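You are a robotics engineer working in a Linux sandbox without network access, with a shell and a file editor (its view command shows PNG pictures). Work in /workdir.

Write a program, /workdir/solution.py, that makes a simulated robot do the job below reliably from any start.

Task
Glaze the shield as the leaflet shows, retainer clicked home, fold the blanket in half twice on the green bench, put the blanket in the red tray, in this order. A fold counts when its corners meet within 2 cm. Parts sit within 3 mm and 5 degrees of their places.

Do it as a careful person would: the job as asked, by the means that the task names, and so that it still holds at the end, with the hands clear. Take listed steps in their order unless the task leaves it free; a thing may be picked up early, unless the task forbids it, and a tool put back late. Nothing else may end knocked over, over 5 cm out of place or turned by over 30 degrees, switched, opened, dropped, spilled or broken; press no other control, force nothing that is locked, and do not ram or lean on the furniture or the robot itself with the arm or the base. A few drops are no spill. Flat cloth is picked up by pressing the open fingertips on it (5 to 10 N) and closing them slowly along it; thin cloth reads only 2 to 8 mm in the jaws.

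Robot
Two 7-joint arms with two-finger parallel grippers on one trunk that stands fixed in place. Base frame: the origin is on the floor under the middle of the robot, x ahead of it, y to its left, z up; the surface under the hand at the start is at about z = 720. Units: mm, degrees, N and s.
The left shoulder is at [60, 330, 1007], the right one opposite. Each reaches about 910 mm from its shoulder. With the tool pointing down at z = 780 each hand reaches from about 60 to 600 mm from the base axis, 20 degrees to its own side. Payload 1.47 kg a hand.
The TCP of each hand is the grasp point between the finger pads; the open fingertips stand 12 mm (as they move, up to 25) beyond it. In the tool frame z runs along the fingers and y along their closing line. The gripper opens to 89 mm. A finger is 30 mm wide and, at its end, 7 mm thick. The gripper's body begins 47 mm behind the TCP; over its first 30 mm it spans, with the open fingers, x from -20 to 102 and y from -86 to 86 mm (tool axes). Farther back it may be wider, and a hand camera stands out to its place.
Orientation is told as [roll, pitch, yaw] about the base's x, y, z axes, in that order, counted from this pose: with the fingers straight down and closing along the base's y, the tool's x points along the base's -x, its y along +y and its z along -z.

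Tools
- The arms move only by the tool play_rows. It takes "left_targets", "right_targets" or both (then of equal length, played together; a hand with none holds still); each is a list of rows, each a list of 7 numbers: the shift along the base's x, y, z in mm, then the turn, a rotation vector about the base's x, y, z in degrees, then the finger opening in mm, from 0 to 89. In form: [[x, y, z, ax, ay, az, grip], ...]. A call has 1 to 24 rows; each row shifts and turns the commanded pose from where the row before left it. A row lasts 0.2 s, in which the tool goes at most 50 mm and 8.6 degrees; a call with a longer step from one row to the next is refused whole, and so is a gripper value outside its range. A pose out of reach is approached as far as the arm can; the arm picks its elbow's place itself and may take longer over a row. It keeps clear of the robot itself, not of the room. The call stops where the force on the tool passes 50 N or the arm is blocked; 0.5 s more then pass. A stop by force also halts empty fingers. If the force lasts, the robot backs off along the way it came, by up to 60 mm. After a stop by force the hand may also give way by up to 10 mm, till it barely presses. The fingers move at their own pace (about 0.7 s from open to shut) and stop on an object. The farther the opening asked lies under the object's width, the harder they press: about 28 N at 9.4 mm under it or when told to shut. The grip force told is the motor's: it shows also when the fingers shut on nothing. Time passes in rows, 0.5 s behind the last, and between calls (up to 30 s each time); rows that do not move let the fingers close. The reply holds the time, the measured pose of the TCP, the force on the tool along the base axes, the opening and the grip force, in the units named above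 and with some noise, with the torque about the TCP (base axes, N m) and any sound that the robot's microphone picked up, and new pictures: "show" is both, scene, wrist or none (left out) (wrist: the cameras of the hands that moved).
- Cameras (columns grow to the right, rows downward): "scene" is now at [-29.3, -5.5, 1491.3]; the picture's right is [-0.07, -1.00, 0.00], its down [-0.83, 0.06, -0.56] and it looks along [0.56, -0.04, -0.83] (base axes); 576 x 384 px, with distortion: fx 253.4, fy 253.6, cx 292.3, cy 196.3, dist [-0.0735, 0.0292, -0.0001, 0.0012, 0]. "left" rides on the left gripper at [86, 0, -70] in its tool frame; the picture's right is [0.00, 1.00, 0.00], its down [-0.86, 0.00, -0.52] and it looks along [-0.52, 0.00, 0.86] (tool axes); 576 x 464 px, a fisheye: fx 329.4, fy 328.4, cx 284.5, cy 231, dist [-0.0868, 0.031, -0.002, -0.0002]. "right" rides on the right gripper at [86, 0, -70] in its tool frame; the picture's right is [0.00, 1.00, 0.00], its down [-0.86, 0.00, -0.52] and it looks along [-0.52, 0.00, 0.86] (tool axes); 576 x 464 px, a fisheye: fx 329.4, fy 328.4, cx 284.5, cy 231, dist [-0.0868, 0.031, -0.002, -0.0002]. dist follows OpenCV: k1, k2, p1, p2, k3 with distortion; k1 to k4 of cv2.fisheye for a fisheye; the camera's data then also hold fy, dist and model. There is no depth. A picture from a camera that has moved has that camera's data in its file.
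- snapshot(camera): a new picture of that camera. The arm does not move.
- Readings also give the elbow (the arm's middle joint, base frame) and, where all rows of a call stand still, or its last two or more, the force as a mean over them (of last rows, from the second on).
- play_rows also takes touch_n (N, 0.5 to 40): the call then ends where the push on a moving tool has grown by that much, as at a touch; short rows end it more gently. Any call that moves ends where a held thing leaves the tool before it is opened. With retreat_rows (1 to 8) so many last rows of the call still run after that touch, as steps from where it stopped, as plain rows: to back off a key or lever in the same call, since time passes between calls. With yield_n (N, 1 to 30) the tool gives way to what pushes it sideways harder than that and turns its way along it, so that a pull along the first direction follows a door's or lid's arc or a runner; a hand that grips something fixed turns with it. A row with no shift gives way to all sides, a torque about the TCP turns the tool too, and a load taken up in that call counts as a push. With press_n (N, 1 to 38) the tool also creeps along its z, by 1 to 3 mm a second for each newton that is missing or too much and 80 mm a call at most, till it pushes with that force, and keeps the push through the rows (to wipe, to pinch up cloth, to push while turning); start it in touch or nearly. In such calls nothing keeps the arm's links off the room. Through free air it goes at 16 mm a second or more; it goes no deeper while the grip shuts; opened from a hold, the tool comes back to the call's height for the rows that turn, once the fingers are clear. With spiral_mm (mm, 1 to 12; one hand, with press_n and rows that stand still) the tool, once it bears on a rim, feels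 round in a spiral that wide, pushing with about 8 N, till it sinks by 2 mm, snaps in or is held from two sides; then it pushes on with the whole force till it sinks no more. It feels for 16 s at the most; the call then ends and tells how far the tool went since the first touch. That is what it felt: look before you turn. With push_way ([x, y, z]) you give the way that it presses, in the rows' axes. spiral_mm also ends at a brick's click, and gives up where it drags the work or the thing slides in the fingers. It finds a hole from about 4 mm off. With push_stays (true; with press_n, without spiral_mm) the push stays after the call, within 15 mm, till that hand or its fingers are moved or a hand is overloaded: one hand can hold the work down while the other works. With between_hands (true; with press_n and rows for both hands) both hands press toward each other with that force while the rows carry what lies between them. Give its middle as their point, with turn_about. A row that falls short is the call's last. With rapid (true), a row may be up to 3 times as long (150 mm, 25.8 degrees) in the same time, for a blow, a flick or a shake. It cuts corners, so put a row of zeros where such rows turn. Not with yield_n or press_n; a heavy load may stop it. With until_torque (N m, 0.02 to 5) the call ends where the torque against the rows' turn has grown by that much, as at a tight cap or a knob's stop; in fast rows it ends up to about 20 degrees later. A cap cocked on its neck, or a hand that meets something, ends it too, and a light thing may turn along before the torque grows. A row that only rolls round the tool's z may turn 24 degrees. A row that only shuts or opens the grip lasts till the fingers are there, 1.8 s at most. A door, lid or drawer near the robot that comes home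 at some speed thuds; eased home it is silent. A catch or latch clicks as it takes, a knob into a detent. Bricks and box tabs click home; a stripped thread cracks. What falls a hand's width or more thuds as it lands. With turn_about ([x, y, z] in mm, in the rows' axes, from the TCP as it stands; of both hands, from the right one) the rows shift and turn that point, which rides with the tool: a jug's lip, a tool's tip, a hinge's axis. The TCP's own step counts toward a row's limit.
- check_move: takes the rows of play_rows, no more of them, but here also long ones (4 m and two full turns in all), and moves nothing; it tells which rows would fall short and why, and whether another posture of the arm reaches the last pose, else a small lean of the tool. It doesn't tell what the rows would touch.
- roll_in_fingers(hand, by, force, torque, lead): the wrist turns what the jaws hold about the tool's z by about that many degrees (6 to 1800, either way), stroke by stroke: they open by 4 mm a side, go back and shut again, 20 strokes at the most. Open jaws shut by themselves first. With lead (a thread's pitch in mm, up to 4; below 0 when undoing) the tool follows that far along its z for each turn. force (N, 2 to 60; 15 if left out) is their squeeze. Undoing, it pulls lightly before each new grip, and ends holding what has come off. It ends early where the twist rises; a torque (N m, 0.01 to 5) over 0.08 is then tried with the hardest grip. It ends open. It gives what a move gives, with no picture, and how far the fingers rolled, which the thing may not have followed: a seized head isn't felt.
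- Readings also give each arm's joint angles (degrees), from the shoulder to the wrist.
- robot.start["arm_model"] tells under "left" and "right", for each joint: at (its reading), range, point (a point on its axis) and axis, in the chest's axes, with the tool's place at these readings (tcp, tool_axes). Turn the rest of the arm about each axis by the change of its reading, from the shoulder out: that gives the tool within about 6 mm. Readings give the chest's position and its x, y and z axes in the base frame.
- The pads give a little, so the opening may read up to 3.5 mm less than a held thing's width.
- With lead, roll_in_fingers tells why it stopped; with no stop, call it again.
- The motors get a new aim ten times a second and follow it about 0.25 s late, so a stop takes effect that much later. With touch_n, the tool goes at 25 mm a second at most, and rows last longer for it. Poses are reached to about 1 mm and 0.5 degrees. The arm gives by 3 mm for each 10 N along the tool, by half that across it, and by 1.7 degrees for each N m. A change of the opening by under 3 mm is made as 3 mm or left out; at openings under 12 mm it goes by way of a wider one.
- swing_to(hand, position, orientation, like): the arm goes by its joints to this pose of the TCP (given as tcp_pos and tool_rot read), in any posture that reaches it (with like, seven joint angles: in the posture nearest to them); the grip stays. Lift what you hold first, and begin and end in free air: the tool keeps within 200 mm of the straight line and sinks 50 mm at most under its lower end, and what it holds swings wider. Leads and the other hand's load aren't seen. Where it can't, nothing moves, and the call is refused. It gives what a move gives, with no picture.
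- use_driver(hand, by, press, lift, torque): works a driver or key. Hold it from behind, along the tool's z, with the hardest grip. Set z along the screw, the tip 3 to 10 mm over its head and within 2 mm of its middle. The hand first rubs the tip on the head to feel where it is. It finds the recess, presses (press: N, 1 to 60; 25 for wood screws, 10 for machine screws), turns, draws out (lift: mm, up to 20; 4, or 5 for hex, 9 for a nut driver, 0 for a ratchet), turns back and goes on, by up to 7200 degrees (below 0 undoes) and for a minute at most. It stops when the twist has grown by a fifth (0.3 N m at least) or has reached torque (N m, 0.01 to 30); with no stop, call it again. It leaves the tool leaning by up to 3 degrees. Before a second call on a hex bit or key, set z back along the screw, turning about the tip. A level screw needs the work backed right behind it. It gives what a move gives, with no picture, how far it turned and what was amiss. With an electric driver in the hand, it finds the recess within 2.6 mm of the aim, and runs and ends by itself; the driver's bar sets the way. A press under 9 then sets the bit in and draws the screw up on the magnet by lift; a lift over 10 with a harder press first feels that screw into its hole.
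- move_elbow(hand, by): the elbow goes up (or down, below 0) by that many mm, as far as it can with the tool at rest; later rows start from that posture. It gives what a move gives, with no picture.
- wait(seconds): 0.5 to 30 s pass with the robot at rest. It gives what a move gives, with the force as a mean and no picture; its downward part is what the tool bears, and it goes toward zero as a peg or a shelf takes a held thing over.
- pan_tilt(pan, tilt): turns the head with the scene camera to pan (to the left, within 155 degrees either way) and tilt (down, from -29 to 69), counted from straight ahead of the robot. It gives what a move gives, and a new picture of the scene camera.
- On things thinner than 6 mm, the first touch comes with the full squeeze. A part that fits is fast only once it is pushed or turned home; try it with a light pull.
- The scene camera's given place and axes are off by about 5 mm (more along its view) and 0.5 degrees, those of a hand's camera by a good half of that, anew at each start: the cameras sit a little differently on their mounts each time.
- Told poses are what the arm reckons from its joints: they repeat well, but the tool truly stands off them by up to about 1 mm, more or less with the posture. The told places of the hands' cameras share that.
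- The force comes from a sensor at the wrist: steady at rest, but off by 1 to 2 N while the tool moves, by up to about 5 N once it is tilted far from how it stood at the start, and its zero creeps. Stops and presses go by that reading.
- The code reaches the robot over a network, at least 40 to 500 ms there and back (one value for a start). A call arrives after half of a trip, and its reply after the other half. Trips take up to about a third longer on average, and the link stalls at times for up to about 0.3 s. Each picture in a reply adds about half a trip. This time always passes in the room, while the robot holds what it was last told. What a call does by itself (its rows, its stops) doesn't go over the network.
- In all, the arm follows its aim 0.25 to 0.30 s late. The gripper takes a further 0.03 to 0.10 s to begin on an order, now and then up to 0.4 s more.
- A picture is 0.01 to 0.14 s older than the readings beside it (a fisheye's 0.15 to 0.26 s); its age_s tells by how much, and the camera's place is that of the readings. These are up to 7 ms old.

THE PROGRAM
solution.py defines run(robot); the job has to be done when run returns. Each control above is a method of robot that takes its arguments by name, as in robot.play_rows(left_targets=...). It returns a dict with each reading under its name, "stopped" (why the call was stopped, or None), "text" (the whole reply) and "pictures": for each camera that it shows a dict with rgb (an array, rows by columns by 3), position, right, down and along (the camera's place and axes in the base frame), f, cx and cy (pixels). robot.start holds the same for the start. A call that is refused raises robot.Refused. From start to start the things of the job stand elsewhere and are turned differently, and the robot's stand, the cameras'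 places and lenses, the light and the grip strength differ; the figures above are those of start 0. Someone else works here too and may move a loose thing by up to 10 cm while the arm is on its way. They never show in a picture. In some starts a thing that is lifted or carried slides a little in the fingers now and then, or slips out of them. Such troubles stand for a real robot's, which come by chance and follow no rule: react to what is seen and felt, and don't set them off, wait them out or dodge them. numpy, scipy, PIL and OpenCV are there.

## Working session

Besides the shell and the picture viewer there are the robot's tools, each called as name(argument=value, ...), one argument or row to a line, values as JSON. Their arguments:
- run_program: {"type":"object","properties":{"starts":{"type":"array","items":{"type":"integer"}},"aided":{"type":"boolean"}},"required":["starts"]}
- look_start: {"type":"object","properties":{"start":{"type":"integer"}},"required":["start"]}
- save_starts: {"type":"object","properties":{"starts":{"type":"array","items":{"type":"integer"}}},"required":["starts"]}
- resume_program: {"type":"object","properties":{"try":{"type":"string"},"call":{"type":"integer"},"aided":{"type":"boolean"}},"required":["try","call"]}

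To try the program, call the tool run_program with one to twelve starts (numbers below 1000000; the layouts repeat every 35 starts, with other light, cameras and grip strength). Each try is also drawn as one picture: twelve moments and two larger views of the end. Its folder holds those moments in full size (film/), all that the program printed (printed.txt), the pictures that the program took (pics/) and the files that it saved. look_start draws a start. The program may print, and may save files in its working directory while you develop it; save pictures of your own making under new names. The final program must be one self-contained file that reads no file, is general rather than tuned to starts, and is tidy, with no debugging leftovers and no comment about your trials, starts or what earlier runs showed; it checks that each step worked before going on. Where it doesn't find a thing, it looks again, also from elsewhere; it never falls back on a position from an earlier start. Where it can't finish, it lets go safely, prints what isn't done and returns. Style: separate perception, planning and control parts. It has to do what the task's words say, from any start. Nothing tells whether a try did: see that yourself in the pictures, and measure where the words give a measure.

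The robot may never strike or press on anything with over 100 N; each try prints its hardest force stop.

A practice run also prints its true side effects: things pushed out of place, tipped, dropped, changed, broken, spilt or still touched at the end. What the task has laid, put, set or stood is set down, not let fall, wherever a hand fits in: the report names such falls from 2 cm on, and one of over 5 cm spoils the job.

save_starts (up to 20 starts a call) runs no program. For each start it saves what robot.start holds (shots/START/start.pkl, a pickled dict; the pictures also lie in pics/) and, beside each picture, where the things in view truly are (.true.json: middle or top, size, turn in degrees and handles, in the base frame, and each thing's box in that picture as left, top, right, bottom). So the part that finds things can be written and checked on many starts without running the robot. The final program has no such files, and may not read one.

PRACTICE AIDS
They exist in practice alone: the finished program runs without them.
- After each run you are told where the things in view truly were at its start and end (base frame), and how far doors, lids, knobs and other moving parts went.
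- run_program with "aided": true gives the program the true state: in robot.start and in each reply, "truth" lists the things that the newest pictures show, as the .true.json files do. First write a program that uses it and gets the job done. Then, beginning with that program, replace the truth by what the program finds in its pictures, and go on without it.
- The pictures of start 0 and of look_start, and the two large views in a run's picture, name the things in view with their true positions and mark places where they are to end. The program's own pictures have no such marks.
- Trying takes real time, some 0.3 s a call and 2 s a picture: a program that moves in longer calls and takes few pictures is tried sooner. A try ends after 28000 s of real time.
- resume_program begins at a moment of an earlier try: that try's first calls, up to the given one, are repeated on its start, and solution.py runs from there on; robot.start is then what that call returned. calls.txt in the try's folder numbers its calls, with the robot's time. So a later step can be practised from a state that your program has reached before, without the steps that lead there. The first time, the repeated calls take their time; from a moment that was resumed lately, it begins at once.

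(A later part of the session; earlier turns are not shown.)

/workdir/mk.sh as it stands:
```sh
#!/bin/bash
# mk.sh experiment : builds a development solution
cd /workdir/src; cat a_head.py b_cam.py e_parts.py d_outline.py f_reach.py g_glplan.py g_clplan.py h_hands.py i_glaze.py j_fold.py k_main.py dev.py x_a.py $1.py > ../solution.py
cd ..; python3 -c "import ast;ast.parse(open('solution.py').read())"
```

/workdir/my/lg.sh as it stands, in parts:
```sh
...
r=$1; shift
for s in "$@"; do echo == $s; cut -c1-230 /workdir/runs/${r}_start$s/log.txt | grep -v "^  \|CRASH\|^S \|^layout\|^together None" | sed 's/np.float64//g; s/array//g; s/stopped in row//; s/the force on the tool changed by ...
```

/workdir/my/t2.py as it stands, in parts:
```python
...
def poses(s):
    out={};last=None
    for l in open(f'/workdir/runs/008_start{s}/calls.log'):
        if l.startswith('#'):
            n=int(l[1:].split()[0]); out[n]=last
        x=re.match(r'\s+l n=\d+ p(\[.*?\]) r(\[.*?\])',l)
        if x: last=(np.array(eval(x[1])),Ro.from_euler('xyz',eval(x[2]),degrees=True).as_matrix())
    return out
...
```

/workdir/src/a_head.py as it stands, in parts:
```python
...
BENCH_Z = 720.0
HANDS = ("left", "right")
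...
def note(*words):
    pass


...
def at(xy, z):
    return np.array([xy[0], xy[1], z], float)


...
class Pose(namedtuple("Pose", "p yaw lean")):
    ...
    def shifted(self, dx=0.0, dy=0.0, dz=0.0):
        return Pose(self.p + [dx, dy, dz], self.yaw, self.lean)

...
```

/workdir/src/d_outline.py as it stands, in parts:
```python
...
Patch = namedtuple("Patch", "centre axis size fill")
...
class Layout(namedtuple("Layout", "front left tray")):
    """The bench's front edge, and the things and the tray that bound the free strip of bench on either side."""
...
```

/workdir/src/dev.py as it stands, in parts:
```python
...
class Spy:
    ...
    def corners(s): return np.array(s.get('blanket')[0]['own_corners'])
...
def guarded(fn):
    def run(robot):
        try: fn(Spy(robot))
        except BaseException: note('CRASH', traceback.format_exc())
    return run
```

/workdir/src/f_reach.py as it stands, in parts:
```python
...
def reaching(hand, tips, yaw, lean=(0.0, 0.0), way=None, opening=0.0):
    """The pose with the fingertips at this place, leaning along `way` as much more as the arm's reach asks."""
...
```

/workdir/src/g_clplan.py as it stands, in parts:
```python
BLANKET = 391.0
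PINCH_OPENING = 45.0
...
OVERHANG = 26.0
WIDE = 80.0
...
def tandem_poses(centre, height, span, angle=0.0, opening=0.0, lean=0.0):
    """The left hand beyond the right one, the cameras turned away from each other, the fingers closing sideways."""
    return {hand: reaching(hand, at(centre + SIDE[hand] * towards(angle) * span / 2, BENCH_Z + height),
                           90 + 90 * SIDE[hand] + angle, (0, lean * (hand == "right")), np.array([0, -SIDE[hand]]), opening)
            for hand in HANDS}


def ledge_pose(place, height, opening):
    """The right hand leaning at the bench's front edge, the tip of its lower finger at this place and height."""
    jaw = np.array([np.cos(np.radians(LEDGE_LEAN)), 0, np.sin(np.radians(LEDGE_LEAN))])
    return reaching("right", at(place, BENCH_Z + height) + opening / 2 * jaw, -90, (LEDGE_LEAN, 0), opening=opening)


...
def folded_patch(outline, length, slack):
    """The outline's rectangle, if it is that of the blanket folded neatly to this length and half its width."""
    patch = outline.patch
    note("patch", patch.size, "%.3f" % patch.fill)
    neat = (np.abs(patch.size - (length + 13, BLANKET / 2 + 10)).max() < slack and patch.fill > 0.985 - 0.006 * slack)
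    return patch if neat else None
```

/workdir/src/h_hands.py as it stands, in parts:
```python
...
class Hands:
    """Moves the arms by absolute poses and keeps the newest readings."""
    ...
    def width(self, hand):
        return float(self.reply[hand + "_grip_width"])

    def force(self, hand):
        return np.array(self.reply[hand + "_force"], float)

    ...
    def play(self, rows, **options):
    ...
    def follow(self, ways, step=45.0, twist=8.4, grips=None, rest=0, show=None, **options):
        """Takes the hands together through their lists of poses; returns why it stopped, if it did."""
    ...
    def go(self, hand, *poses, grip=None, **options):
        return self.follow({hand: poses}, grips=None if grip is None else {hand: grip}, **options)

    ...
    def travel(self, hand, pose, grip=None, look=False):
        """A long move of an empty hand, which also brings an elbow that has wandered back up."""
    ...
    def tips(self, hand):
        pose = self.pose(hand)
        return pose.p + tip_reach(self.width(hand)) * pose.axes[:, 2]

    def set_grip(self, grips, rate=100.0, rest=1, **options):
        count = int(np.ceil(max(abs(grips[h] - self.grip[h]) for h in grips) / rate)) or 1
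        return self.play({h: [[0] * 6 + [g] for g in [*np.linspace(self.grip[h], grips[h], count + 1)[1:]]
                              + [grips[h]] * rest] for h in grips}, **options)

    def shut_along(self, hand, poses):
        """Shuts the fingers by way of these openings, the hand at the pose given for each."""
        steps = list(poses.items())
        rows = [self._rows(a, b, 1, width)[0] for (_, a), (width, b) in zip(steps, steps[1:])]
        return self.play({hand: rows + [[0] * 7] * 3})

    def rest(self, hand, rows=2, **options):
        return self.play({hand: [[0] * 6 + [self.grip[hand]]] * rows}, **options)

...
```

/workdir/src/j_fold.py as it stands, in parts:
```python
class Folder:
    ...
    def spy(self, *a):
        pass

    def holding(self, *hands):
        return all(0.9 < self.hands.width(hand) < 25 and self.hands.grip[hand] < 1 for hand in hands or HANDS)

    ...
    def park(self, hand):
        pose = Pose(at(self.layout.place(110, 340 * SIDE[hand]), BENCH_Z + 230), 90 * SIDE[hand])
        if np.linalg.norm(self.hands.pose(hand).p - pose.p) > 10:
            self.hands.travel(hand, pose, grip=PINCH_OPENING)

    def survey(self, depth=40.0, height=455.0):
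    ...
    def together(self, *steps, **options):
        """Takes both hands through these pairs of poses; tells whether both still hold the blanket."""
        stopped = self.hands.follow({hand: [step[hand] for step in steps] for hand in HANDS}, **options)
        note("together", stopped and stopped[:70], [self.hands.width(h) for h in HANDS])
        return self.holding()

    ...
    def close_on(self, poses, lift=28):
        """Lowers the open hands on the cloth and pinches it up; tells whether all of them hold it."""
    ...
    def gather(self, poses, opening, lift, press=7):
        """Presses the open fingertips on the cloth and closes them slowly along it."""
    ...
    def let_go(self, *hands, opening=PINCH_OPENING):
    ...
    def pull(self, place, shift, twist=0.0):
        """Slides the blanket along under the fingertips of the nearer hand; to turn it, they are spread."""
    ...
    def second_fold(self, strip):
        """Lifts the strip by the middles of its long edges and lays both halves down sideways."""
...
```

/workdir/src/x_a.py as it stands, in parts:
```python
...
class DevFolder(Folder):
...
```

resume_program(
  try="029_start50",
  call=94,
  aided=true,
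)

```text
start 50: the program ran to its end; ended at 302 s after 31 calls; force stops 0; side effects: none; picture: runs/034_start50/film.png
truly, at the start (base frame, mm): cover lens middle [495.0, 220.0, 733.0], turned 4.0 degrees; cover lens middle [485.0, 390.0, 733.0], turned 0.0 degrees; filter lens middle [489.0, 312.0, 733.0], turned -1.0 degrees; lens retainer middle [512.0, 123.0, 726.0], turned -20.0 degrees; blanket middle [609.0, -92.0, 741.0], its own corners [[633.0, -30.0, 721.0], [733.0, -120.0, 722.0], [505.0, -169.0, 735.0], [542.0, 24.0, 722.0]], 29% lying open; green bench top [745.0, -20.0, 720.0], turned -90.0 degrees; blanket tray top [660.0, -410.0, 724.0], turned -90.0 degrees
truly, at the end (base frame, mm): cover lens middle [495.0, 220.0, 733.0], turned 4.0 degrees; cover lens middle [485.0, 390.0, 733.0], turned 0.0 degrees; filter lens middle [489.0, 312.0, 733.0], turned -1.0 degrees; lens retainer middle [476.0, 505.0, 726.0], turned 0.0 degrees; blanket middle [486.0, -34.0, 723.0], its own corners [[380.0, -212.0, 721.0], [392.0, 149.0, 721.0], [387.0, 149.0, 723.0], [393.0, -202.0, 723.0]], 48% lying open; green bench top [745.0, -20.0, 720.0], turned -90.0 degrees; blanket tray top [660.0, -410.0, 724.0], turned -90.0 degrees; hand shield middle [756.0, 315.0, 744.0], turned -90.0 degrees; red tray middle [660.0, -410.0, 737.0], turned -90.0 degrees
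```

```bash
cd /workdir/runs/034_start50; cut -c1-220 log.txt; python3 - <<'E'
import glob,cv2,numpy as np
fs=sorted(glob.glob('v/*_right.png'))
ims=[cv2.resize(cv2.imread(f)[190:400,180:390],None,fx=1.6,fy=1.6,interpolation=cv2.INTER_CUBIC) for f in fs]
for i,f in zip(ims,fs): cv2.putText(i,f[2:5],(5,20),0,.6,(0,255,255),2)
while len(ims)%5: ims.append(ims[0]*0)
cv2.imwrite('/workdir/my/a.png',np.vstack([np.hstack(ims[k:k+5]) for k in range(0,len(ims),5)]))
E
```

```text
8 7 5 31.60 [432.4 -31.8 723.1] [ 0.4 -0.6  7.2] [[408, -225, 721], [411, 157, 721], [407, 161, 723], [405, -218, 722]]
8 7 6 18.90 [432.7 -31.5 723.2] [ 0.9 -0.3  6.9] [[399, -217, 721], [401, 150, 721], [397, 153, 723], [397, -210, 722]]
8 7 7 8.40 [432.3 -31.6 723.3] [ 0.4 -0.7  7.2] [[392, -210, 721], [394, 143, 721], [389, 146, 723], [389, -203, 722]]
8 7 8 2.50 [432.3 -31.5 723.1] [-0.6 -0.2  7.2] [[392, -210, 721], [393, 142, 721], [389, 145, 723], [389, -203, 722]]
lifted 9 2.50 [[393, -214, 721], [394, 142, 721], [389, 144, 723], [391, -206, 722]]
12 18 15 31.30 [434.6  52.7 722.6] [-1.4 -2.1 18.6] [[394, -216, 721], [394, 143, 721], [390, 143, 723], [391, -208, 722]]
12 18 16 19.50 [435.   52.5 722.8] [-0.6 -2.  17.9] [[394, -216, 721], [393, 136, 721], [389, 137, 723], [391, -209, 722]]
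12 18 17 10.50 [435.   52.2 722.7] [-0.4 -1.9 17.8] [[394, -216, 721], [393, 131, 722], [389, 132, 723], [391, -209, 722]]
12 18 18 4.00 [435.3  54.5 722.8] [-0.3  0.8 18.3] [[394, -216, 721], [392, 129, 721], [388, 129, 723], [391, -209, 722]]
lifted 19 4.00 [[394, -217, 721], [391, 127, 722], [386, 126, 723], [391, -210, 722]]
4 10 25 30.10 [ 425.1 -115.9  722.8] [ 0.8  0.4 11.1] [[390, -201, 721], [392, 148, 721], [386, 148, 723], [391, -193, 723]]
4 10 26 20.50 [ 424.7 -115.9  723.1] [1.3 0.5 9.2] [[381, -193, 721], [392, 149, 721], [386, 149, 723], [387, -186, 723]]
4 10 27 9.30 [ 424.3 -117.   723.2] [ 0.  -0.5  9.7] [[376, -187, 721], [392, 149, 721], [386, 149, 723], [391, -186, 723]]
4 10 28 2.80 [ 424.4 -116.6  723. ] [-0.4 -1.   9.9] [[375, -188, 721], [392, 149, 721], [386, 149, 723], [397, -191, 723]]
lifted 29 2.80 [[377, -203, 721], [392, 149, 721], [387, 149, 723], [393, -195, 723]]
```

View /workdir/my/a.png

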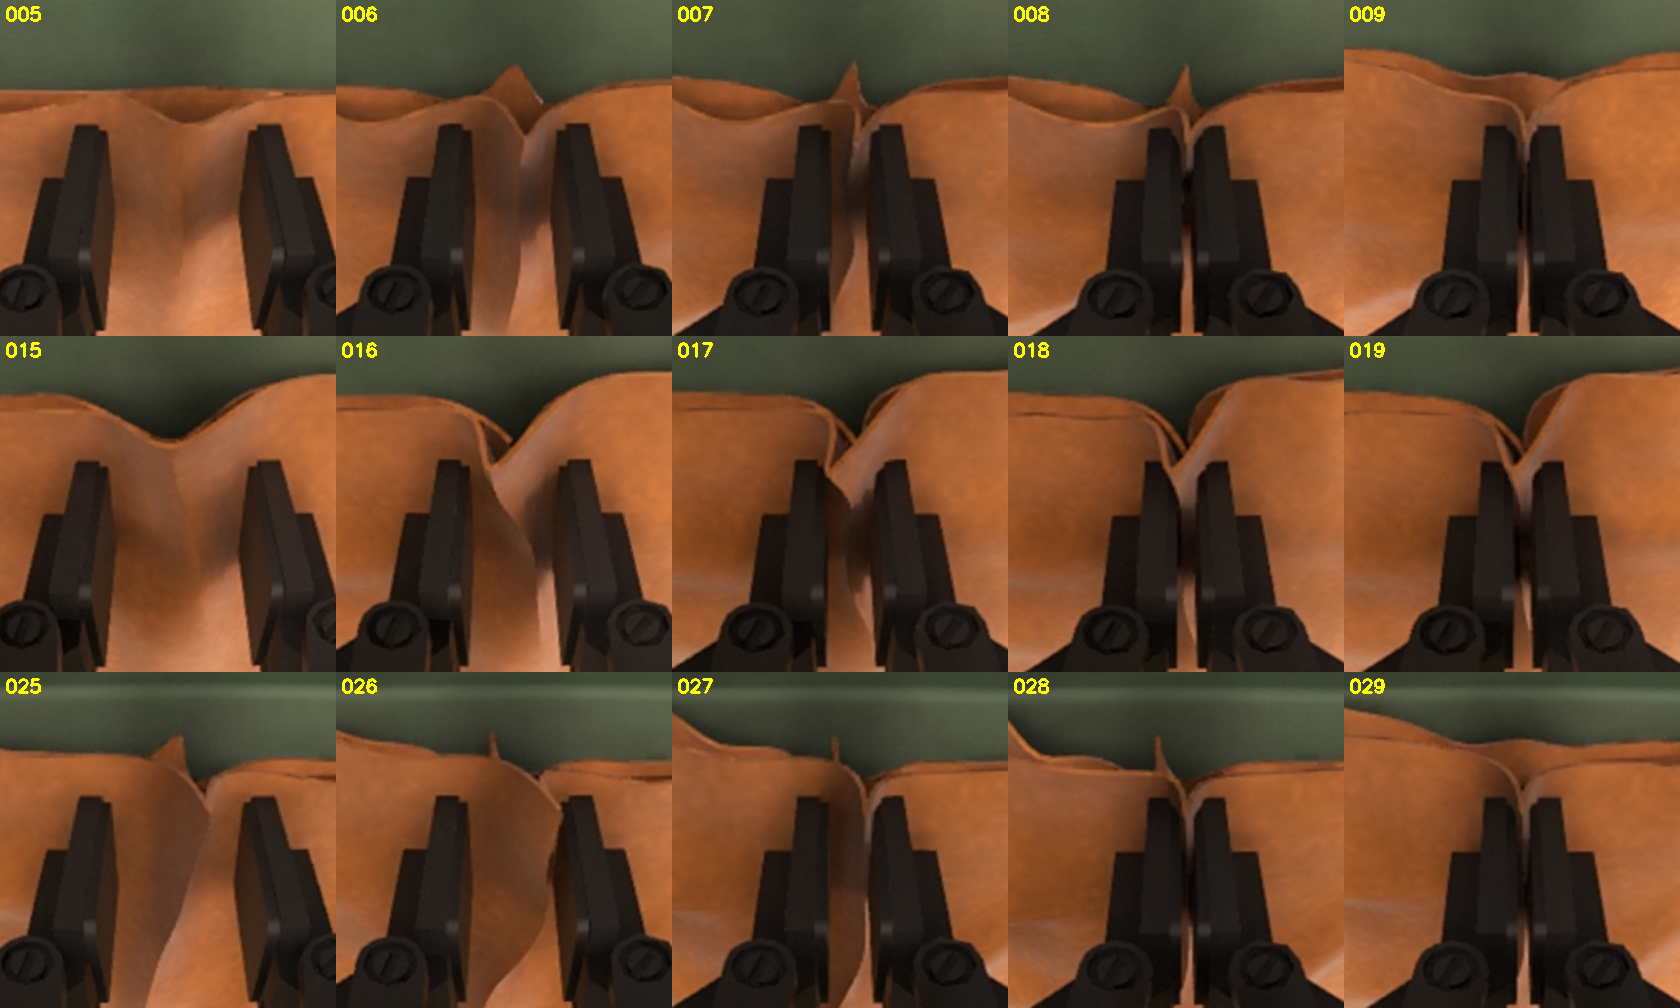

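```bash
cd /workdir; cat > src/x_27.py <<'E'
def experiment(robot):
    H = Hands(robot); F = DevFolder(H); F.layout = Layout(385.6, 204.5, Patch(np.array([661.4, -406.8]), np.array([1.0, 0]), np.array([270., 270.]), 1))
    F.park('left'); opening = 45
    for node, press in ((8, 20), (4, 20), (12, 20), (2, 20), (14, 20)):
        c = robot.corners(); k = (1, 2) if node >= 8 else (0, 3)
        e = c[list(k)].mean(0)
        y = e[1] - (16 - node) * 24.5 if node >= 8 else e[1] + node * 24.5
        x = 18 + 412 + (e[0] - 412) * abs(node - 8) / 8
        pose = reaching('right', np.array([x, y, BENCH_Z]), 0, opening=opening)
        H.travel('right', pose.shifted(dz=50), grip=opening); H.go('right', pose.shifted(dz=16))
        H.go('right', pose.shifted(dz=-8), step=5, touch_n=3)
        H.play({'right': [[0] * 6 + [w] for w in (45, 45, 45, 45, 30, 15, 0)]}, press_n=press, show='wrist')
        note(node, press, robot.n, H.width('right'), H.tips('right'), H.force('right'), robot.corners().astype(int).tolist())
        H.go('right', H.pose('right').shifted(dz=15), step=15, rest=2, show='wrist')
        note('lifted', robot.n, H.width('right'), robot.corners().astype(int).tolist())
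        H.set_grip({'right': 45}); H.go('right', H.pose('right').shifted(dz=45))
run = guarded(experiment)
E
./mk.sh x_27
cat > my/jaws.py <<'E'
import glob,cv2,numpy as np,sys
fs=sys.argv[1:]
ims=[cv2.resize(cv2.imread(f)[190:400,180:390],None,fx=1.3,fy=1.3,interpolation=cv2.INTER_CUBIC) for f in fs]
for i,f in zip(ims,fs): cv2.putText(i,f.split('start')[-1].replace('/v/',' ')[:-10],(5,20),0,.6,(0,255,255),2)
while len(ims)%6: ims.append(ims[0]*0)
cv2.imwrite('/workdir/my/a.png',np.vstack([np.hstack(ims[k:k+6]) for k in range(0,len(ims),6)]))
E
```

```text
(no output)
```

resume_program(
  try="029_start50",
  call=94,
  aided=true,
)

```text
start 50: the program ran to its end; ended at 332 s after 36 calls; force stops 0; side effects: none; picture: runs/035_start50/film.png
truly, at the start (base frame, mm): cover lens middle [495.0, 220.0, 733.0], turned 4.0 degrees; cover lens middle [485.0, 390.0, 733.0], turned 0.0 degrees; filter lens middle [489.0, 312.0, 733.0], turned -1.0 degrees; lens retainer middle [512.0, 123.0, 726.0], turned -20.0 degrees; blanket middle [609.0, -92.0, 741.0], its own corners [[633.0, -30.0, 721.0], [733.0, -120.0, 722.0], [505.0, -169.0, 735.0], [542.0, 24.0, 722.0]], 29% lying open; green bench top [745.0, -20.0, 720.0], turned -90.0 degrees; blanket tray top [660.0, -410.0, 724.0], turned -90.0 degrees
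truly, at the end (base frame, mm): cover lens middle [495.0, 220.0, 733.0], turned 4.0 degrees; cover lens middle [485.0, 390.0, 733.0], turned 0.0 degrees; filter lens middle [489.0, 312.0, 733.0], turned -1.0 degrees; lens retainer middle [476.0, 505.0, 726.0], turned 0.0 degrees; blanket middle [482.0, -17.0, 723.0], its own corners [[379.0, -207.0, 721.0], [395.0, 164.0, 721.0], [389.0, 164.0, 723.0], [379.0, -184.0, 722.0]], 49% lying open; blanket tray top [660.0, -410.0, 724.0], turned -90.0 degrees; hand shield middle [756.0, 315.0, 744.0], turned -90.0 degrees
```

```bash
cd /workdir; cut -c1-220 runs/035_start50/log.txt; python3 my/jaws.py runs/035_start50/v/*_right.png
```

```text
8 20 5 5.30 [435.2 -29.3 722.9] [-0.3 -0.3 19.1] [[392, -206, 721], [396, 142, 721], [392, 146, 723], [389, -198, 722]]
lifted 6 2.50 [[394, -213, 721], [396, 143, 721], [391, 145, 723], [391, -206, 722]]
4 20 12 4.00 [ 424.3 -111.3  723. ] [-0.5 -0.2 20.2] [[381, -187, 722], [400, 155, 721], [395, 157, 723], [383, -173, 724]]
lifted 13 3.10 [[383, -202, 721], [400, 156, 721], [396, 159, 723], [386, -186, 723]]
12 20 19 5.90 [426.4  65.2 723. ] [ 0.2 -0.4 19.7] [[383, -209, 721], [398, 142, 722], [393, 144, 724], [384, -192, 723]]
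lifted 20 5.90 [[383, -209, 721], [395, 137, 721], [389, 139, 723], [384, -192, 723]]
2 20 26 6.50 [ 414.1 -148.5  723. ] [ 0.   0.8 20.9] [[387, -190, 721], [398, 160, 721], [393, 163, 723], [392, -174, 723]]
lifted 27 2.50 [[381, -205, 721], [398, 160, 721], [393, 163, 723], [387, -182, 723]]
14 20 33 2.50 [420.8 118.7 722.9] [ 0.1  0.5 20.3] [[379, -207, 721], [401, 148, 723], [396, 148, 726], [379, -184, 722]]
lifted 34 2.50 [[379, -207, 721], [396, 144, 723], [392, 142, 727], [379, -184, 722]]
```

View /workdir/my/a.png

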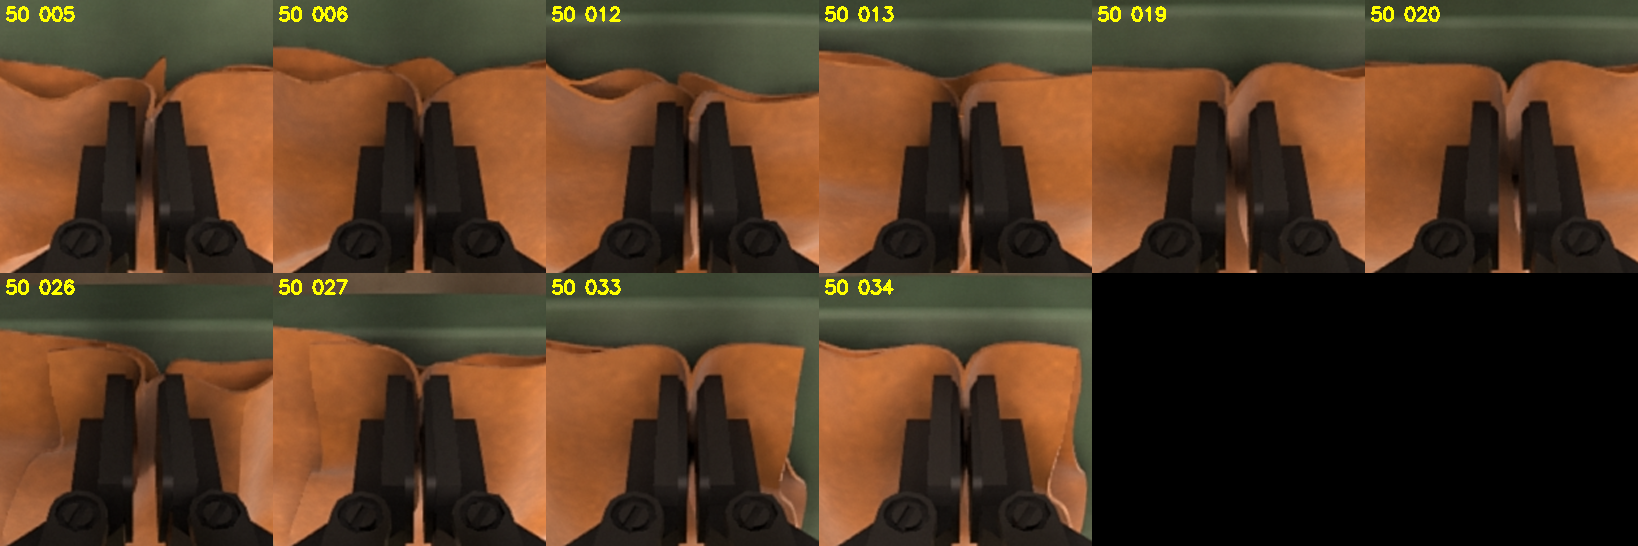

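```bash
cd /workdir; cat > src/x_28.py <<'E'
class TentFolder(DevFolder):
    RISE, FAR = 24, 8
    def shot(s, what):
        s.hands.play({h: [[0] * 6 + [s.hands.grip[h]]] * 2 for h in HANDS}, show='wrist'); s.spy(what); note([s.hands.width(h) for h in HANDS], [s.hands.force(h) for h in HANDS])
    def take_both_plies(self, poses):
        hands = self.hands
        poses["left"] = poses["left"].shifted(self.FAR)
        hands.follow({hand: [pose.shifted(dz=70), pose.shifted(dz=16)] for hand, pose in poses.items()}, step=35)
        hands.go("right", poses["right"].shifted(dz=-8), step=5, touch_n=3)
        hands.rest("right", press_n=7, push_stays=True)
        self.gather({"left": poses["left"]}, PINCH_OPENING, self.RISE)
        self.shot('tent')
        hands.play({"right": [[0] * 6 + [width] for width in (30, 15, 0)]}, press_n=7)
        self.shot('closed')
        hands.follow({"right": [hands.pose("right").shifted(dz=12)], "left": [hands.pose("left").shifted(dz=12 - self.RISE)]}, step=15)
        self.shot("gripped")
        hands.set_grip(dict.fromkeys(HANDS, 44), rate=20, rest=0)
        self.gather(poses, 44, 12, press=10)
        self.shot("gripped")
        return True
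def experiment(robot):
    H = Hands(robot); F = TentFolder(H); F.layout = Layout(385.6, 204.5, Patch(np.array([661.4, -406.8]), np.array([1.0, 0]), np.array([270., 270.]), 1))
    F.DELTA, F.BACK = 1, 25
    o = F.survey(30, 380)
    F.second_fold(o.patch); folded_patch(F.survey(60, 380), BLANKET / 2, 7)
run = guarded(experiment)
E
./mk.sh x_28
```

```text
(no output)
```

resume_program(
  try="029_start50",
  call=94,
  aided=true,
)

```text
start 50: the program ran to its end; ended at 321 s after 30 calls; force stops 0; side effects: none; picture: runs/036_start50/film.png
truly, at the start (base frame, mm): cover lens middle [495.0, 220.0, 733.0], turned 4.0 degrees; cover lens middle [485.0, 390.0, 733.0], turned 0.0 degrees; filter lens middle [489.0, 312.0, 733.0], turned -1.0 degrees; lens retainer middle [512.0, 123.0, 726.0], turned -20.0 degrees; blanket middle [609.0, -92.0, 741.0], its own corners [[633.0, -30.0, 721.0], [733.0, -120.0, 722.0], [505.0, -169.0, 735.0], [542.0, 24.0, 722.0]], 29% lying open; green bench top [745.0, -20.0, 720.0], turned -90.0 degrees; blanket tray top [660.0, -410.0, 724.0], turned -90.0 degrees
truly, at the end (base frame, mm): cover lens middle [495.0, 220.0, 733.0], turned 4.0 degrees; cover lens middle [485.0, 390.0, 733.0], turned 0.0 degrees; filter lens middle [489.0, 312.0, 733.0], turned -1.0 degrees; lens retainer middle [476.0, 505.0, 726.0], turned 0.0 degrees; blanket middle [567.0, -44.0, 724.0], its own corners [[485.0, 63.0, 721.0], [489.0, 67.0, 725.0], [470.0, 52.0, 724.0], [474.0, 37.0, 722.0]], 26% lying open; green bench top [745.0, -20.0, 720.0], turned -90.0 degrees; blanket tray top [660.0, -410.0, 724.0], turned -90.0 degrees; hand shield middle [756.0, 315.0, 744.0], turned -90.0 degrees
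```

```bash
cd /workdir; cut -c1-220 runs/036_start50/log.txt; python3 my/jaws.py $(ls runs/036_start50/v/*_right.png | tail -n +2) runs/036_start50/v/*_left.png
```

```text
## survey call 2 t 252.30 w 10 [[414, -234, 721], [415, 161, 721], [411, 165, 723], [411, -227, 722]] [395, 5, 392, 7, 399, 388] [405.7 204.5] 0.97
pinch [('left', [596.0, -32.0, 743.0], [0.0, 0.0], 5.3)]
## tent call 12 t 274.40 w 153 [[431, -231, 721], [431, 162, 721], [428, 166, 723], [428, -225, 722]] [393, 5, 391, 6, 397, 387]
[5.3, 45.0] [array([-0.5, -0.4, -0.5]), array([ 0.1, -0.2,  6.1])]
## closed call 14 t 282.50 w 219 [[425, -221, 721], [424, 154, 722], [414, 149, 723], [418, -210, 721]] [375, 11, 359, 13, 370, 364]
[5.3, 4.0] [array([ 0. , -0.1, -0.1]), array([ 0.2, -0.4,  7.1])]
## gripped call 16 t 285.30 w 258 [[425, -223, 721], [424, 155, 722], [413, 149, 723], [419, -213, 721]] [378, 12, 362, 11, 372, 368]
[5.3, 2.5] [array([ 0. ,  1.8, -0.4]), array([ 0. ,  0. , -0.4])]
pinch [('left', [596.0, -32.0, 743.0], [0.0, 0.0], 5.3), ('right', [431.0, -32.0, 743.0], [0.0, 0.0], 4.3)]
## gripped call 21 t 298.70 w 349 [[423, -210, 721], [425, 143, 723], [411, 132, 723], [416, -196, 722]] [353, 17, 328, 15, 342, 339]
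[5.3, 4.3] [array([-0.1,  0.2, -0.2]), array([ 0.3,  0.2, -0.1])]
together None [5.3, 4.3]
## lifted call 22 t 303.20 w 385 [[485, 164, 734], [488, 168, 736], [467, 168, 753], [475, 146, 753]] [5, 21, 23, 20, 18, 25] [651. 156. 917.] [493. 156. 917.]
together None [5.3, 4.3]
## placed call 24 t 308.50 w 439 [[485, 63, 721], [489, 67, 725], [470, 52, 724], [474, 37, 722]] [5, 24, 15, 28, 18, 33] [ 650. -113.  733.] [ 493. -114.  733.]
## survey call 30 t 321.20 w 475 [[485, 63, 721], [489, 67, 725], [470, 52, 724], [474, 37, 722]] [5, 24, 15, 28, 18, 33] [219.8 205.7] 0.95
patch [219.8 205.7] 0.948
```

View /workdir/my/a.png

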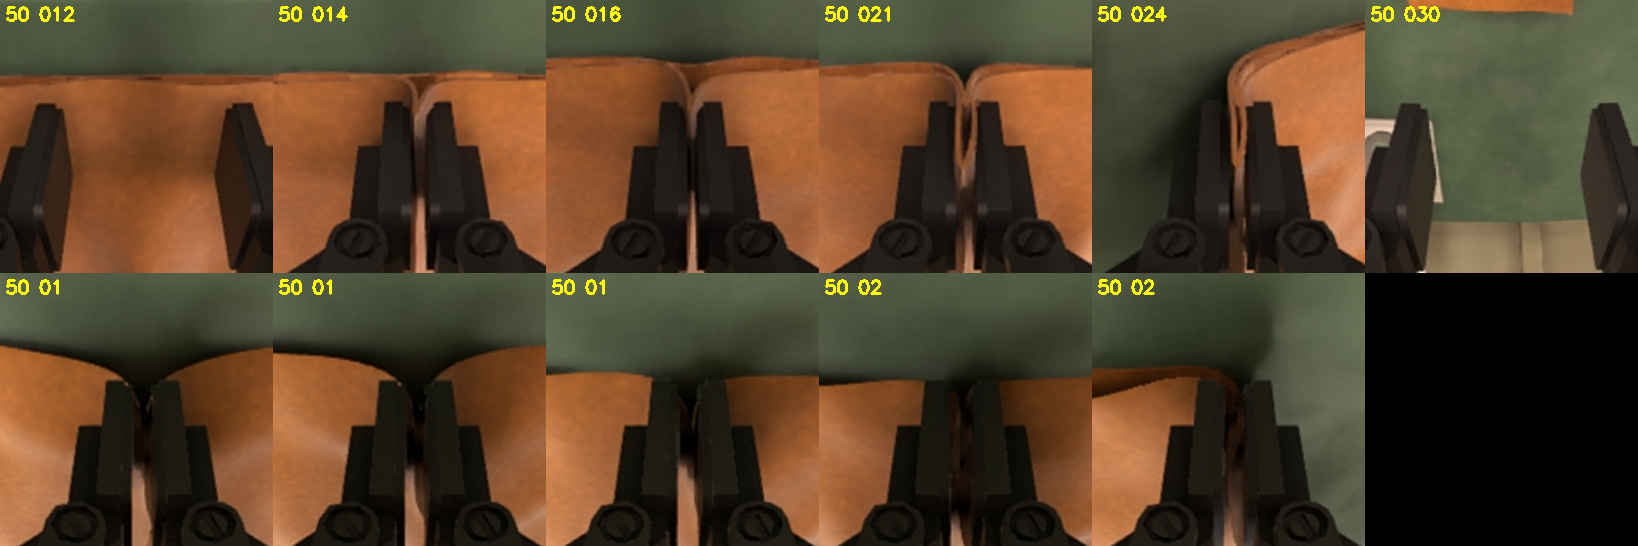

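```bash
cd /workdir; cat > src/x_29.py <<'E'
class HumpFolder(DevFolder):
    RISE = 20
    def shot(s, what, hands=('right',)):
        s.hands.play({h: [[0] * 6 + [s.hands.grip[h]]] for h in hands}, show='wrist'); s.spy(what); note([s.hands.width(h) for h in HANDS])
    def grip_ledge(self, y):
        hands, place = self.hands, np.array([self.layout.front - 3, y])
        hands.travel("right", ledge_pose(place + (-38, 0), 90, WIDE), grip=WIDE)
        hands.go("right", *(ledge_pose(place + (depth, 0), height, WIDE)
                            for depth, height in ((-38, 4), (-22, -16), (-6, -32), (0, -30), (0, 3))), step=15, rest=1)
        hands.shut_along("right", {width: ledge_pose(place, 3, width) for width in (WIDE, 65, 50, 40, 30, 22, 14, 7)})
        note("ledge", hands.width("right"))
        return self.holding("right")
    def second_fold(self, strip):
        hands, layout = self.hands, self.layout
        near = strip.centre[0] - strip.size[1] / 2 + 5
        y = strip.centre[1] + 1
        self.pull(np.array([near + 48, y]), np.array([layout.front - OVERHANG - near, 0]))
        o = self.survey(30, 380); strip = o.patch
        note('strip', strip)
        far = strip.centre[0] + strip.size[1] / 2 - 20; y = strip.centre[1]
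        self.park("left")
        self.grip_ledge(y)
        hands.go("right", hands.pose("right").shifted(dz=self.RISE), step=10)
        pose = reaching("left", at((far, y), BENCH_Z), 180, way=np.array([0, -1]), opening=PINCH_OPENING)
        hands.travel("left", pose.shifted(dz=110), grip=PINCH_OPENING)
        self.close_on({"left": pose}, lift=6)
        hands.follow({h: [hands.pose(h).shifted(50)] for h in HANDS}, step=15)
        self.shot('raised')
        self.let_go("right", opening=20)
        span = strip.size[1] - 20 - 27
        centre = np.array([far + 50 - span / 2, y])
        poses = tandem_poses(centre, 0, span, 0, PINCH_OPENING)
        hands.travel("right", poses["right"].shifted(-40, 0, 110), grip=PINCH_OPENING)
        hands.go("right", poses["right"].shifted(dz=70), poses["right"].shifted(dz=24), step=35)
        self.shot('hump')
        self.gather({"right": poses["right"]}, PINCH_OPENING, 12)
        self.shot('gripped')
        hands.set_grip(dict.fromkeys(HANDS, 44), rate=20, rest=0)
        self.gather(poses, 44, 12, press=10)
        self.shot("gripped", HANDS)
        depth, start = min(225, 572 - layout.front), min(190, 270 - layout.middle)
        self.together(tandem_poses(centre, 100, span), tandem_poses(layout.place(depth, start), 197, span), step=35)
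        self.spy("lifted")
        way = ((12, 170, 0), (80, 147, 0), (150, 102, 0), (235, 48, 0.3), (268, 24, 0.7), (270, 13, 1))
        self.together(*(tandem_poses(layout.place(depth, start - ahead), height, span, lean=back * self.BACK) for ahead, height, back in way), step=30)
        self.spy("placed")
        self.let_go(*HANDS, opening=20)
        return True
def experiment(robot):
    H = Hands(robot); F = HumpFolder(H); F.layout = Layout(385.6, 204.5, Patch(np.array([661.4, -406.8]), np.array([1.0, 0]), np.array([270., 270.]), 1))
    F.DELTA, F.BACK = 1, 25
    o = F.survey(30, 380)
    F.second_fold(o.patch); folded_patch(F.survey(60, 380), BLANKET / 2, 7)
run = guarded(experiment)
E
./mk.sh x_29
```

```text
(no output)
```

resume_program(
  try="029_start50",
  call=94,
  aided=true,
)

```text
start 50: the program ran to its end; ended at 343 s after 43 calls; force stops 0; side effects: none; picture: runs/037_start50/film.png
truly, at the start (base frame, mm): cover lens middle [495.0, 220.0, 733.0], turned 4.0 degrees; cover lens middle [485.0, 390.0, 733.0], turned 0.0 degrees; filter lens middle [489.0, 312.0, 733.0], turned -1.0 degrees; lens retainer middle [512.0, 123.0, 726.0], turned -20.0 degrees; blanket middle [609.0, -92.0, 741.0], its own corners [[633.0, -30.0, 721.0], [733.0, -120.0, 722.0], [505.0, -169.0, 735.0], [542.0, 24.0, 722.0]], 29% lying open; green bench top [745.0, -20.0, 720.0], turned -90.0 degrees; blanket tray top [660.0, -410.0, 724.0], turned -90.0 degrees
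truly, at the end (base frame, mm): cover lens middle [495.0, 220.0, 733.0], turned 4.0 degrees; cover lens middle [485.0, 390.0, 733.0], turned 0.0 degrees; filter lens middle [489.0, 312.0, 733.0], turned -1.0 degrees; lens retainer middle [476.0, 505.0, 726.0], turned 0.0 degrees; blanket middle [556.0, -53.0, 724.0], its own corners [[463.0, 48.0, 723.0], [453.0, 27.0, 724.0], [447.0, 28.0, 726.0], [454.0, 19.0, 722.0]], 27% lying open; green bench top [745.0, -20.0, 720.0], turned -90.0 degrees; blanket tray top [660.0, -410.0, 724.0], turned -90.0 degrees; hand shield middle [756.0, 315.0, 744.0], turned -90.0 degrees
```

```bash
cd /workdir; cut -c1-220 runs/037_start50/log.txt; python3 my/jaws.py $(ls runs/037_start50/v/*_right.png | tail -n +3) runs/037_start50/v/*_left.png
```

```text
## survey call 2 t 252.30 w 11 [[414, -234, 721], [415, 161, 721], [411, 165, 723], [411, -227, 722]] [395, 5, 392, 7, 399, 388] [405.7 204.5] 0.97
## survey call 8 t 263.90 w 53 [[371, -234, 712], [370, 162, 717], [365, 166, 717], [367, -228, 714]] [396, 6, 394, 7, 400, 390] [405.1 202.3] 0.96
strip Patch(centre=array([459.1, -32.5]), axis=array([-0.,  1.]), size=array([405.1, 202.3]), fill=np.float64(0.9636607320175707))
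ledge 2.80
pinch [('left', [540.0, -33.0, 743.0], [0.0, 0.0], 5.3)]
## raised call 19 t 290.70 w 250 [[405, -213, 721], [409, 147, 721], [405, 151, 723], [402, -207, 722]] [360, 5, 358, 6, 364, 354]
[5.3, 2.8]
## hump call 25 t 301.60 w 348 [[405, -213, 721], [410, 147, 721], [406, 151, 723], [402, -207, 722]] [360, 5, 358, 6, 364, 354]
[5.3, 44.3]
pinch [('right', [435.0, -33.0, 743.0], [0.0, 0.0], 4.3)]
## gripped call 29 t 308.00 w 403 [[397, -202, 721], [392, 124, 721], [388, 127, 723], [394, -190, 722]] [326, 5, 317, 12, 329, 314]
[5.3, 4.3]
pinch [('left', [590.0, -33.0, 743.0], [0.0, 0.0], 5.9), ('right', [435.0, -33.0, 743.0], [0.0, 0.0], 4.0)]
## gripped call 34 t 320.80 w 509 [[391, -189, 721], [388, 106, 721], [384, 108, 723], [390, -171, 723]] [295, 4, 279, 18, 297, 277]
[5.9, 4.0]
together None [4.3, 4.0]
## lifted call 35 t 325.10 w 550 [[462, 169, 752], [455, 173, 774], [447, 180, 774], [454, 150, 774]] [8, 10, 30, 20, 18, 23] [650. 155. 916.] [495. 156. 917.]
together None [4.7, 4.0]
## placed call 37 t 330.30 w 608 [[463, 47, 723], [453, 26, 724], [448, 30, 726], [454, 19, 722]] [23, 6, 12, 29, 22, 7] [ 649. -113.  734.] [ 494. -113.  733.]
## survey call 43 t 342.90 w 656 [[463, 48, 723], [453, 27, 724], [447, 28, 726], [454, 19, 722]] [23, 6, 11, 30, 25, 8] [218.8 209.2] 0.92
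patch [218.8 209.2] 0.919
```

View /workdir/my/a.png

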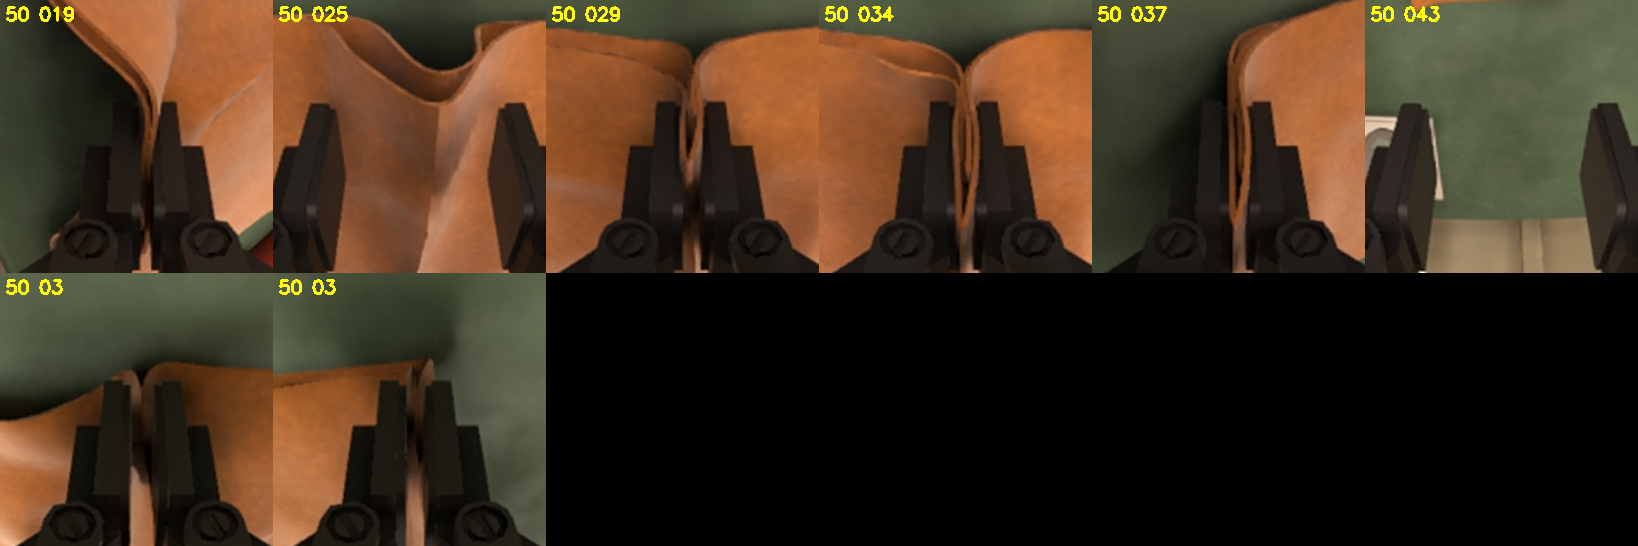

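```bash
cd /workdir; for d in runs/026_start* runs/030_start68; do echo $d $(grep -c ROUND $d/log.txt) $(grep -c "^face" $d/log.txt) $(grep "^##" $d/log.txt | tail -1 | sed 's/t [0-9.]* w//' | cut -c1-170); done; grep -h "^ledge" runs/026*/log.txt | cut -c1-12 | tr '\n' ' '; python3 my/cs.py 026 36 38 43 | cut -c1-200 | head -70
```

```text
runs/026_start35 1 1 ## survey call 274 2132 [[646, -514, 729], [643, -509, 725], [634, -501, 725], [645, -501, 729]] [5, 12, 11, 13, 17, 8] [211.5 203.1] 0.94
runs/026_start36 1 1 ## survey call 264 1966 [[696, -495, 725], [698, -503, 726], [700, -510, 727], [699, -496, 745]] [8, 7, 14, 3, 15, 7] [206.7 206.4] 0.96
runs/026_start37 1 0 ## survey call 332 2994 [[641, 101, 724], [703, -106, 740], [449, -41, 721], [574, 209, 744]] [216, 262, 279, 127, 238, 340] [360. 318.] 0.80
runs/026_start38 1 0 ## survey call 428 3018 [[603, 266, 725], [598, -125, 724], [321, -134, 721], [332, 245, 734]] [391, 277, 379, 271, 489, 455] [408. 348.6] 0.96
runs/026_start39 2 0 ## survey call 403 3256 [[420, 108, 721], [415, 86, 744], [402, 69, 721], [406, 78, 721]] [22, 21, 9, 33, 42, 12] [217.5 213. ] 0.93
runs/026_start40 1 1 ## survey call 250 1631 [[657, -490, 725], [652, -497, 725], [649, -503, 729], [647, -495, 731]] [8, 6, 8, 11, 15, 5] [208.5 205.6] 0.96
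runs/026_start41 0 0
runs/026_start42 1 1 ## survey call 354 3054 [[704, -501, 730], [701, -501, 728], [702, -500, 725], [712, -490, 725]] [3, 1, 14, 13, 2, 15] [205.2 203.8] 0.96
runs/026_start43 1 1 ## survey call 310 2729 [[760, -439, 725], [754, -445, 725], [754, -454, 727], [752, -449, 740]] [8, 9, 5, 12, 16, 4] [206.2 205. ] 0.97
runs/026_start44 1 0 ## survey call 416 3488 [[479, -32, 721], [492, -2, 724], [503, 12, 722], [493, 10, 724]] [32, 17, 10, 44, 50, 12] [209.6 170.4] 0.83
runs/026_start45 1 1 ## survey call 264 1878 [[661, -403, 730], [658, -397, 731], [661, -392, 725], [653, -400, 725]] [6, 5, 11, 8, 11, 5] [205. 201.2] 0.97
runs/026_start46 0 0 ## survey call 440 3082 [[790, 131, 721], [399, 122, 731], [395, -261, 721], [778, -247, 721]] [391, 383, 383, 378, 556, 528] [402. 399.] 0.96
runs/030_start68 1 1 ## survey call 267 2170 [[757, -358, 727], [756, -359, 728], [749, -359, 736], [755, -353, 725]] [1, 7, 8, 5, 8, 6] [205.7 202.7] 0.97
ledge 8.10 [ ledge 7.20 [ ledge 7.20 [ ledge 5.60 [ ledge 8.60 [ ledge 5.10 [ 36 glazed 0)] 191.10 w 336 e0 e397 
   #160 w971 sq [392.1 397.4 398.8 398.6] [ 4.2 3.6 36.5 6.4] z[2, -1, 1, 1] d51 
   #173 w1069 sq [397.9 396.1 348.9 347.6] [37.7 5.5 1.1 0.5] z[3, 3, 3, 23] d44 
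   #207 w1292 sq [399.2 398. 398.9 400. ] [4.1 4.6 3.6 6.2] z[3, 1, 1, 13] d4 
      #221 w1420 patch [407.4 206. ] 0.965 gaps [5, 392, 8, 383, 391, 384] z[4, 2, 1, 14] 
      #241 w1699 patch [209.1 208.4] 0.951 gaps [13, 10, 11, 12, 21, 1] z[1, 1, 2, 23] ROUND 0 True True ledge 7.20 
      #264 w1966 patch [206.7 206.4] 0.964 gaps [8, 7, 14, 3, 15, 7] z[5, 6, 7, 25] FINISHED 1969
38 glazed 0)] 168.80 w 282 e0 e393 
   #153 w766 sq [389.9 398.1 396.8 398.9] [ 1.5 5.1 35.3 3.2] z[6, 2, 1, 1] d70 
   #166 w857 sq [396.3 397.3 337. 349.1] [36.2 4.5 4.5 11.5] z[1, 4, 3, 24] d58 
   #200 w1047 sq [398.6 394.4 398.2 396.1] [5.1 5.7 3. 5.5] z[1, 1, 1, 20] d5 
      #214 w1163 patch [403.5 205.5] 0.969 gaps [7, 396, 6, 388, 394, 390] z[1, 1, 1, 22] SMOOTH 
      #246 w1685 patch [212.8 165.9] 0.938 gaps [17, 15, 4, 19, 21, 10] z[1, 3, 3, 24] ROUND 0 True False e0 e395 
   #321 w2187 sq [386.2 400.2 397.8 392.7] [ 2.5 2.4 18.9 8.7] z[1, 1, 3, 1] d24 
   #334 w2289 sq [397.5 396.3 344.6 337.7] [16.6 8.3 0.7 2.1] z[5, 3, 1, 13] d28 
   #368 w2553 sq [394.4 398.1 396.3 395.7] [11.6 6.6 4.6 5.1] z[2, 1, 1, 20] d14 
   #381 w2680 sq [396.4 393.7 346.1 342.8] [2.3 4.7 2.4 0.9] z[3, 2, 3, 20] d2 
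   #415 w2883 sq [389.1 399.5 398. 395.5] [ 1.9 3.3 17.8 6.9] z[2, 3, 2, 1] d23 
   #428 w3018 sq [399. 397.9 346.7 338. ] [15.2 5.2 2.9 2.7] z[5, 4, 1, 14] d34 FINISHED 3021
43 glazed 0)] 231.30 w 370 e0 e0 e392 
   #208 w1570 sq [385.7 401. 396.6 395.6] [ 2.9 1.9 37. 8. ] z[1, 3, 1, 1] d71 
   #221 w1709 sq [399. 394.3 345.5 341.3] [36.1 5.2 0.6 13.1] z[5, 6, 3, 29] d86 
   #255 w1958 sq [398.6 389.1 400.8 396.1] [2.9 6.2 3.4 6.6] z[4, 1, 1, 13] d7 
      #269 w2074 patch [403.6 205.1] 0.969 gaps [4, 392, 6, 388, 394, 386] z[4, 2, 1, 13] 
      #286 w2329 patch [208.5 207. ] 0.958 gaps [8, 10, 2, 14, 15, 8] z[1, 1, 2, 17] ROUND 0 True True ledge 8.60 
      #310 w2729 patch [206.2 205. ] 0.967 gaps [8, 9, 5, 12, 16, 4] z[5, 5, 7, 20] FINISHED 2733
```

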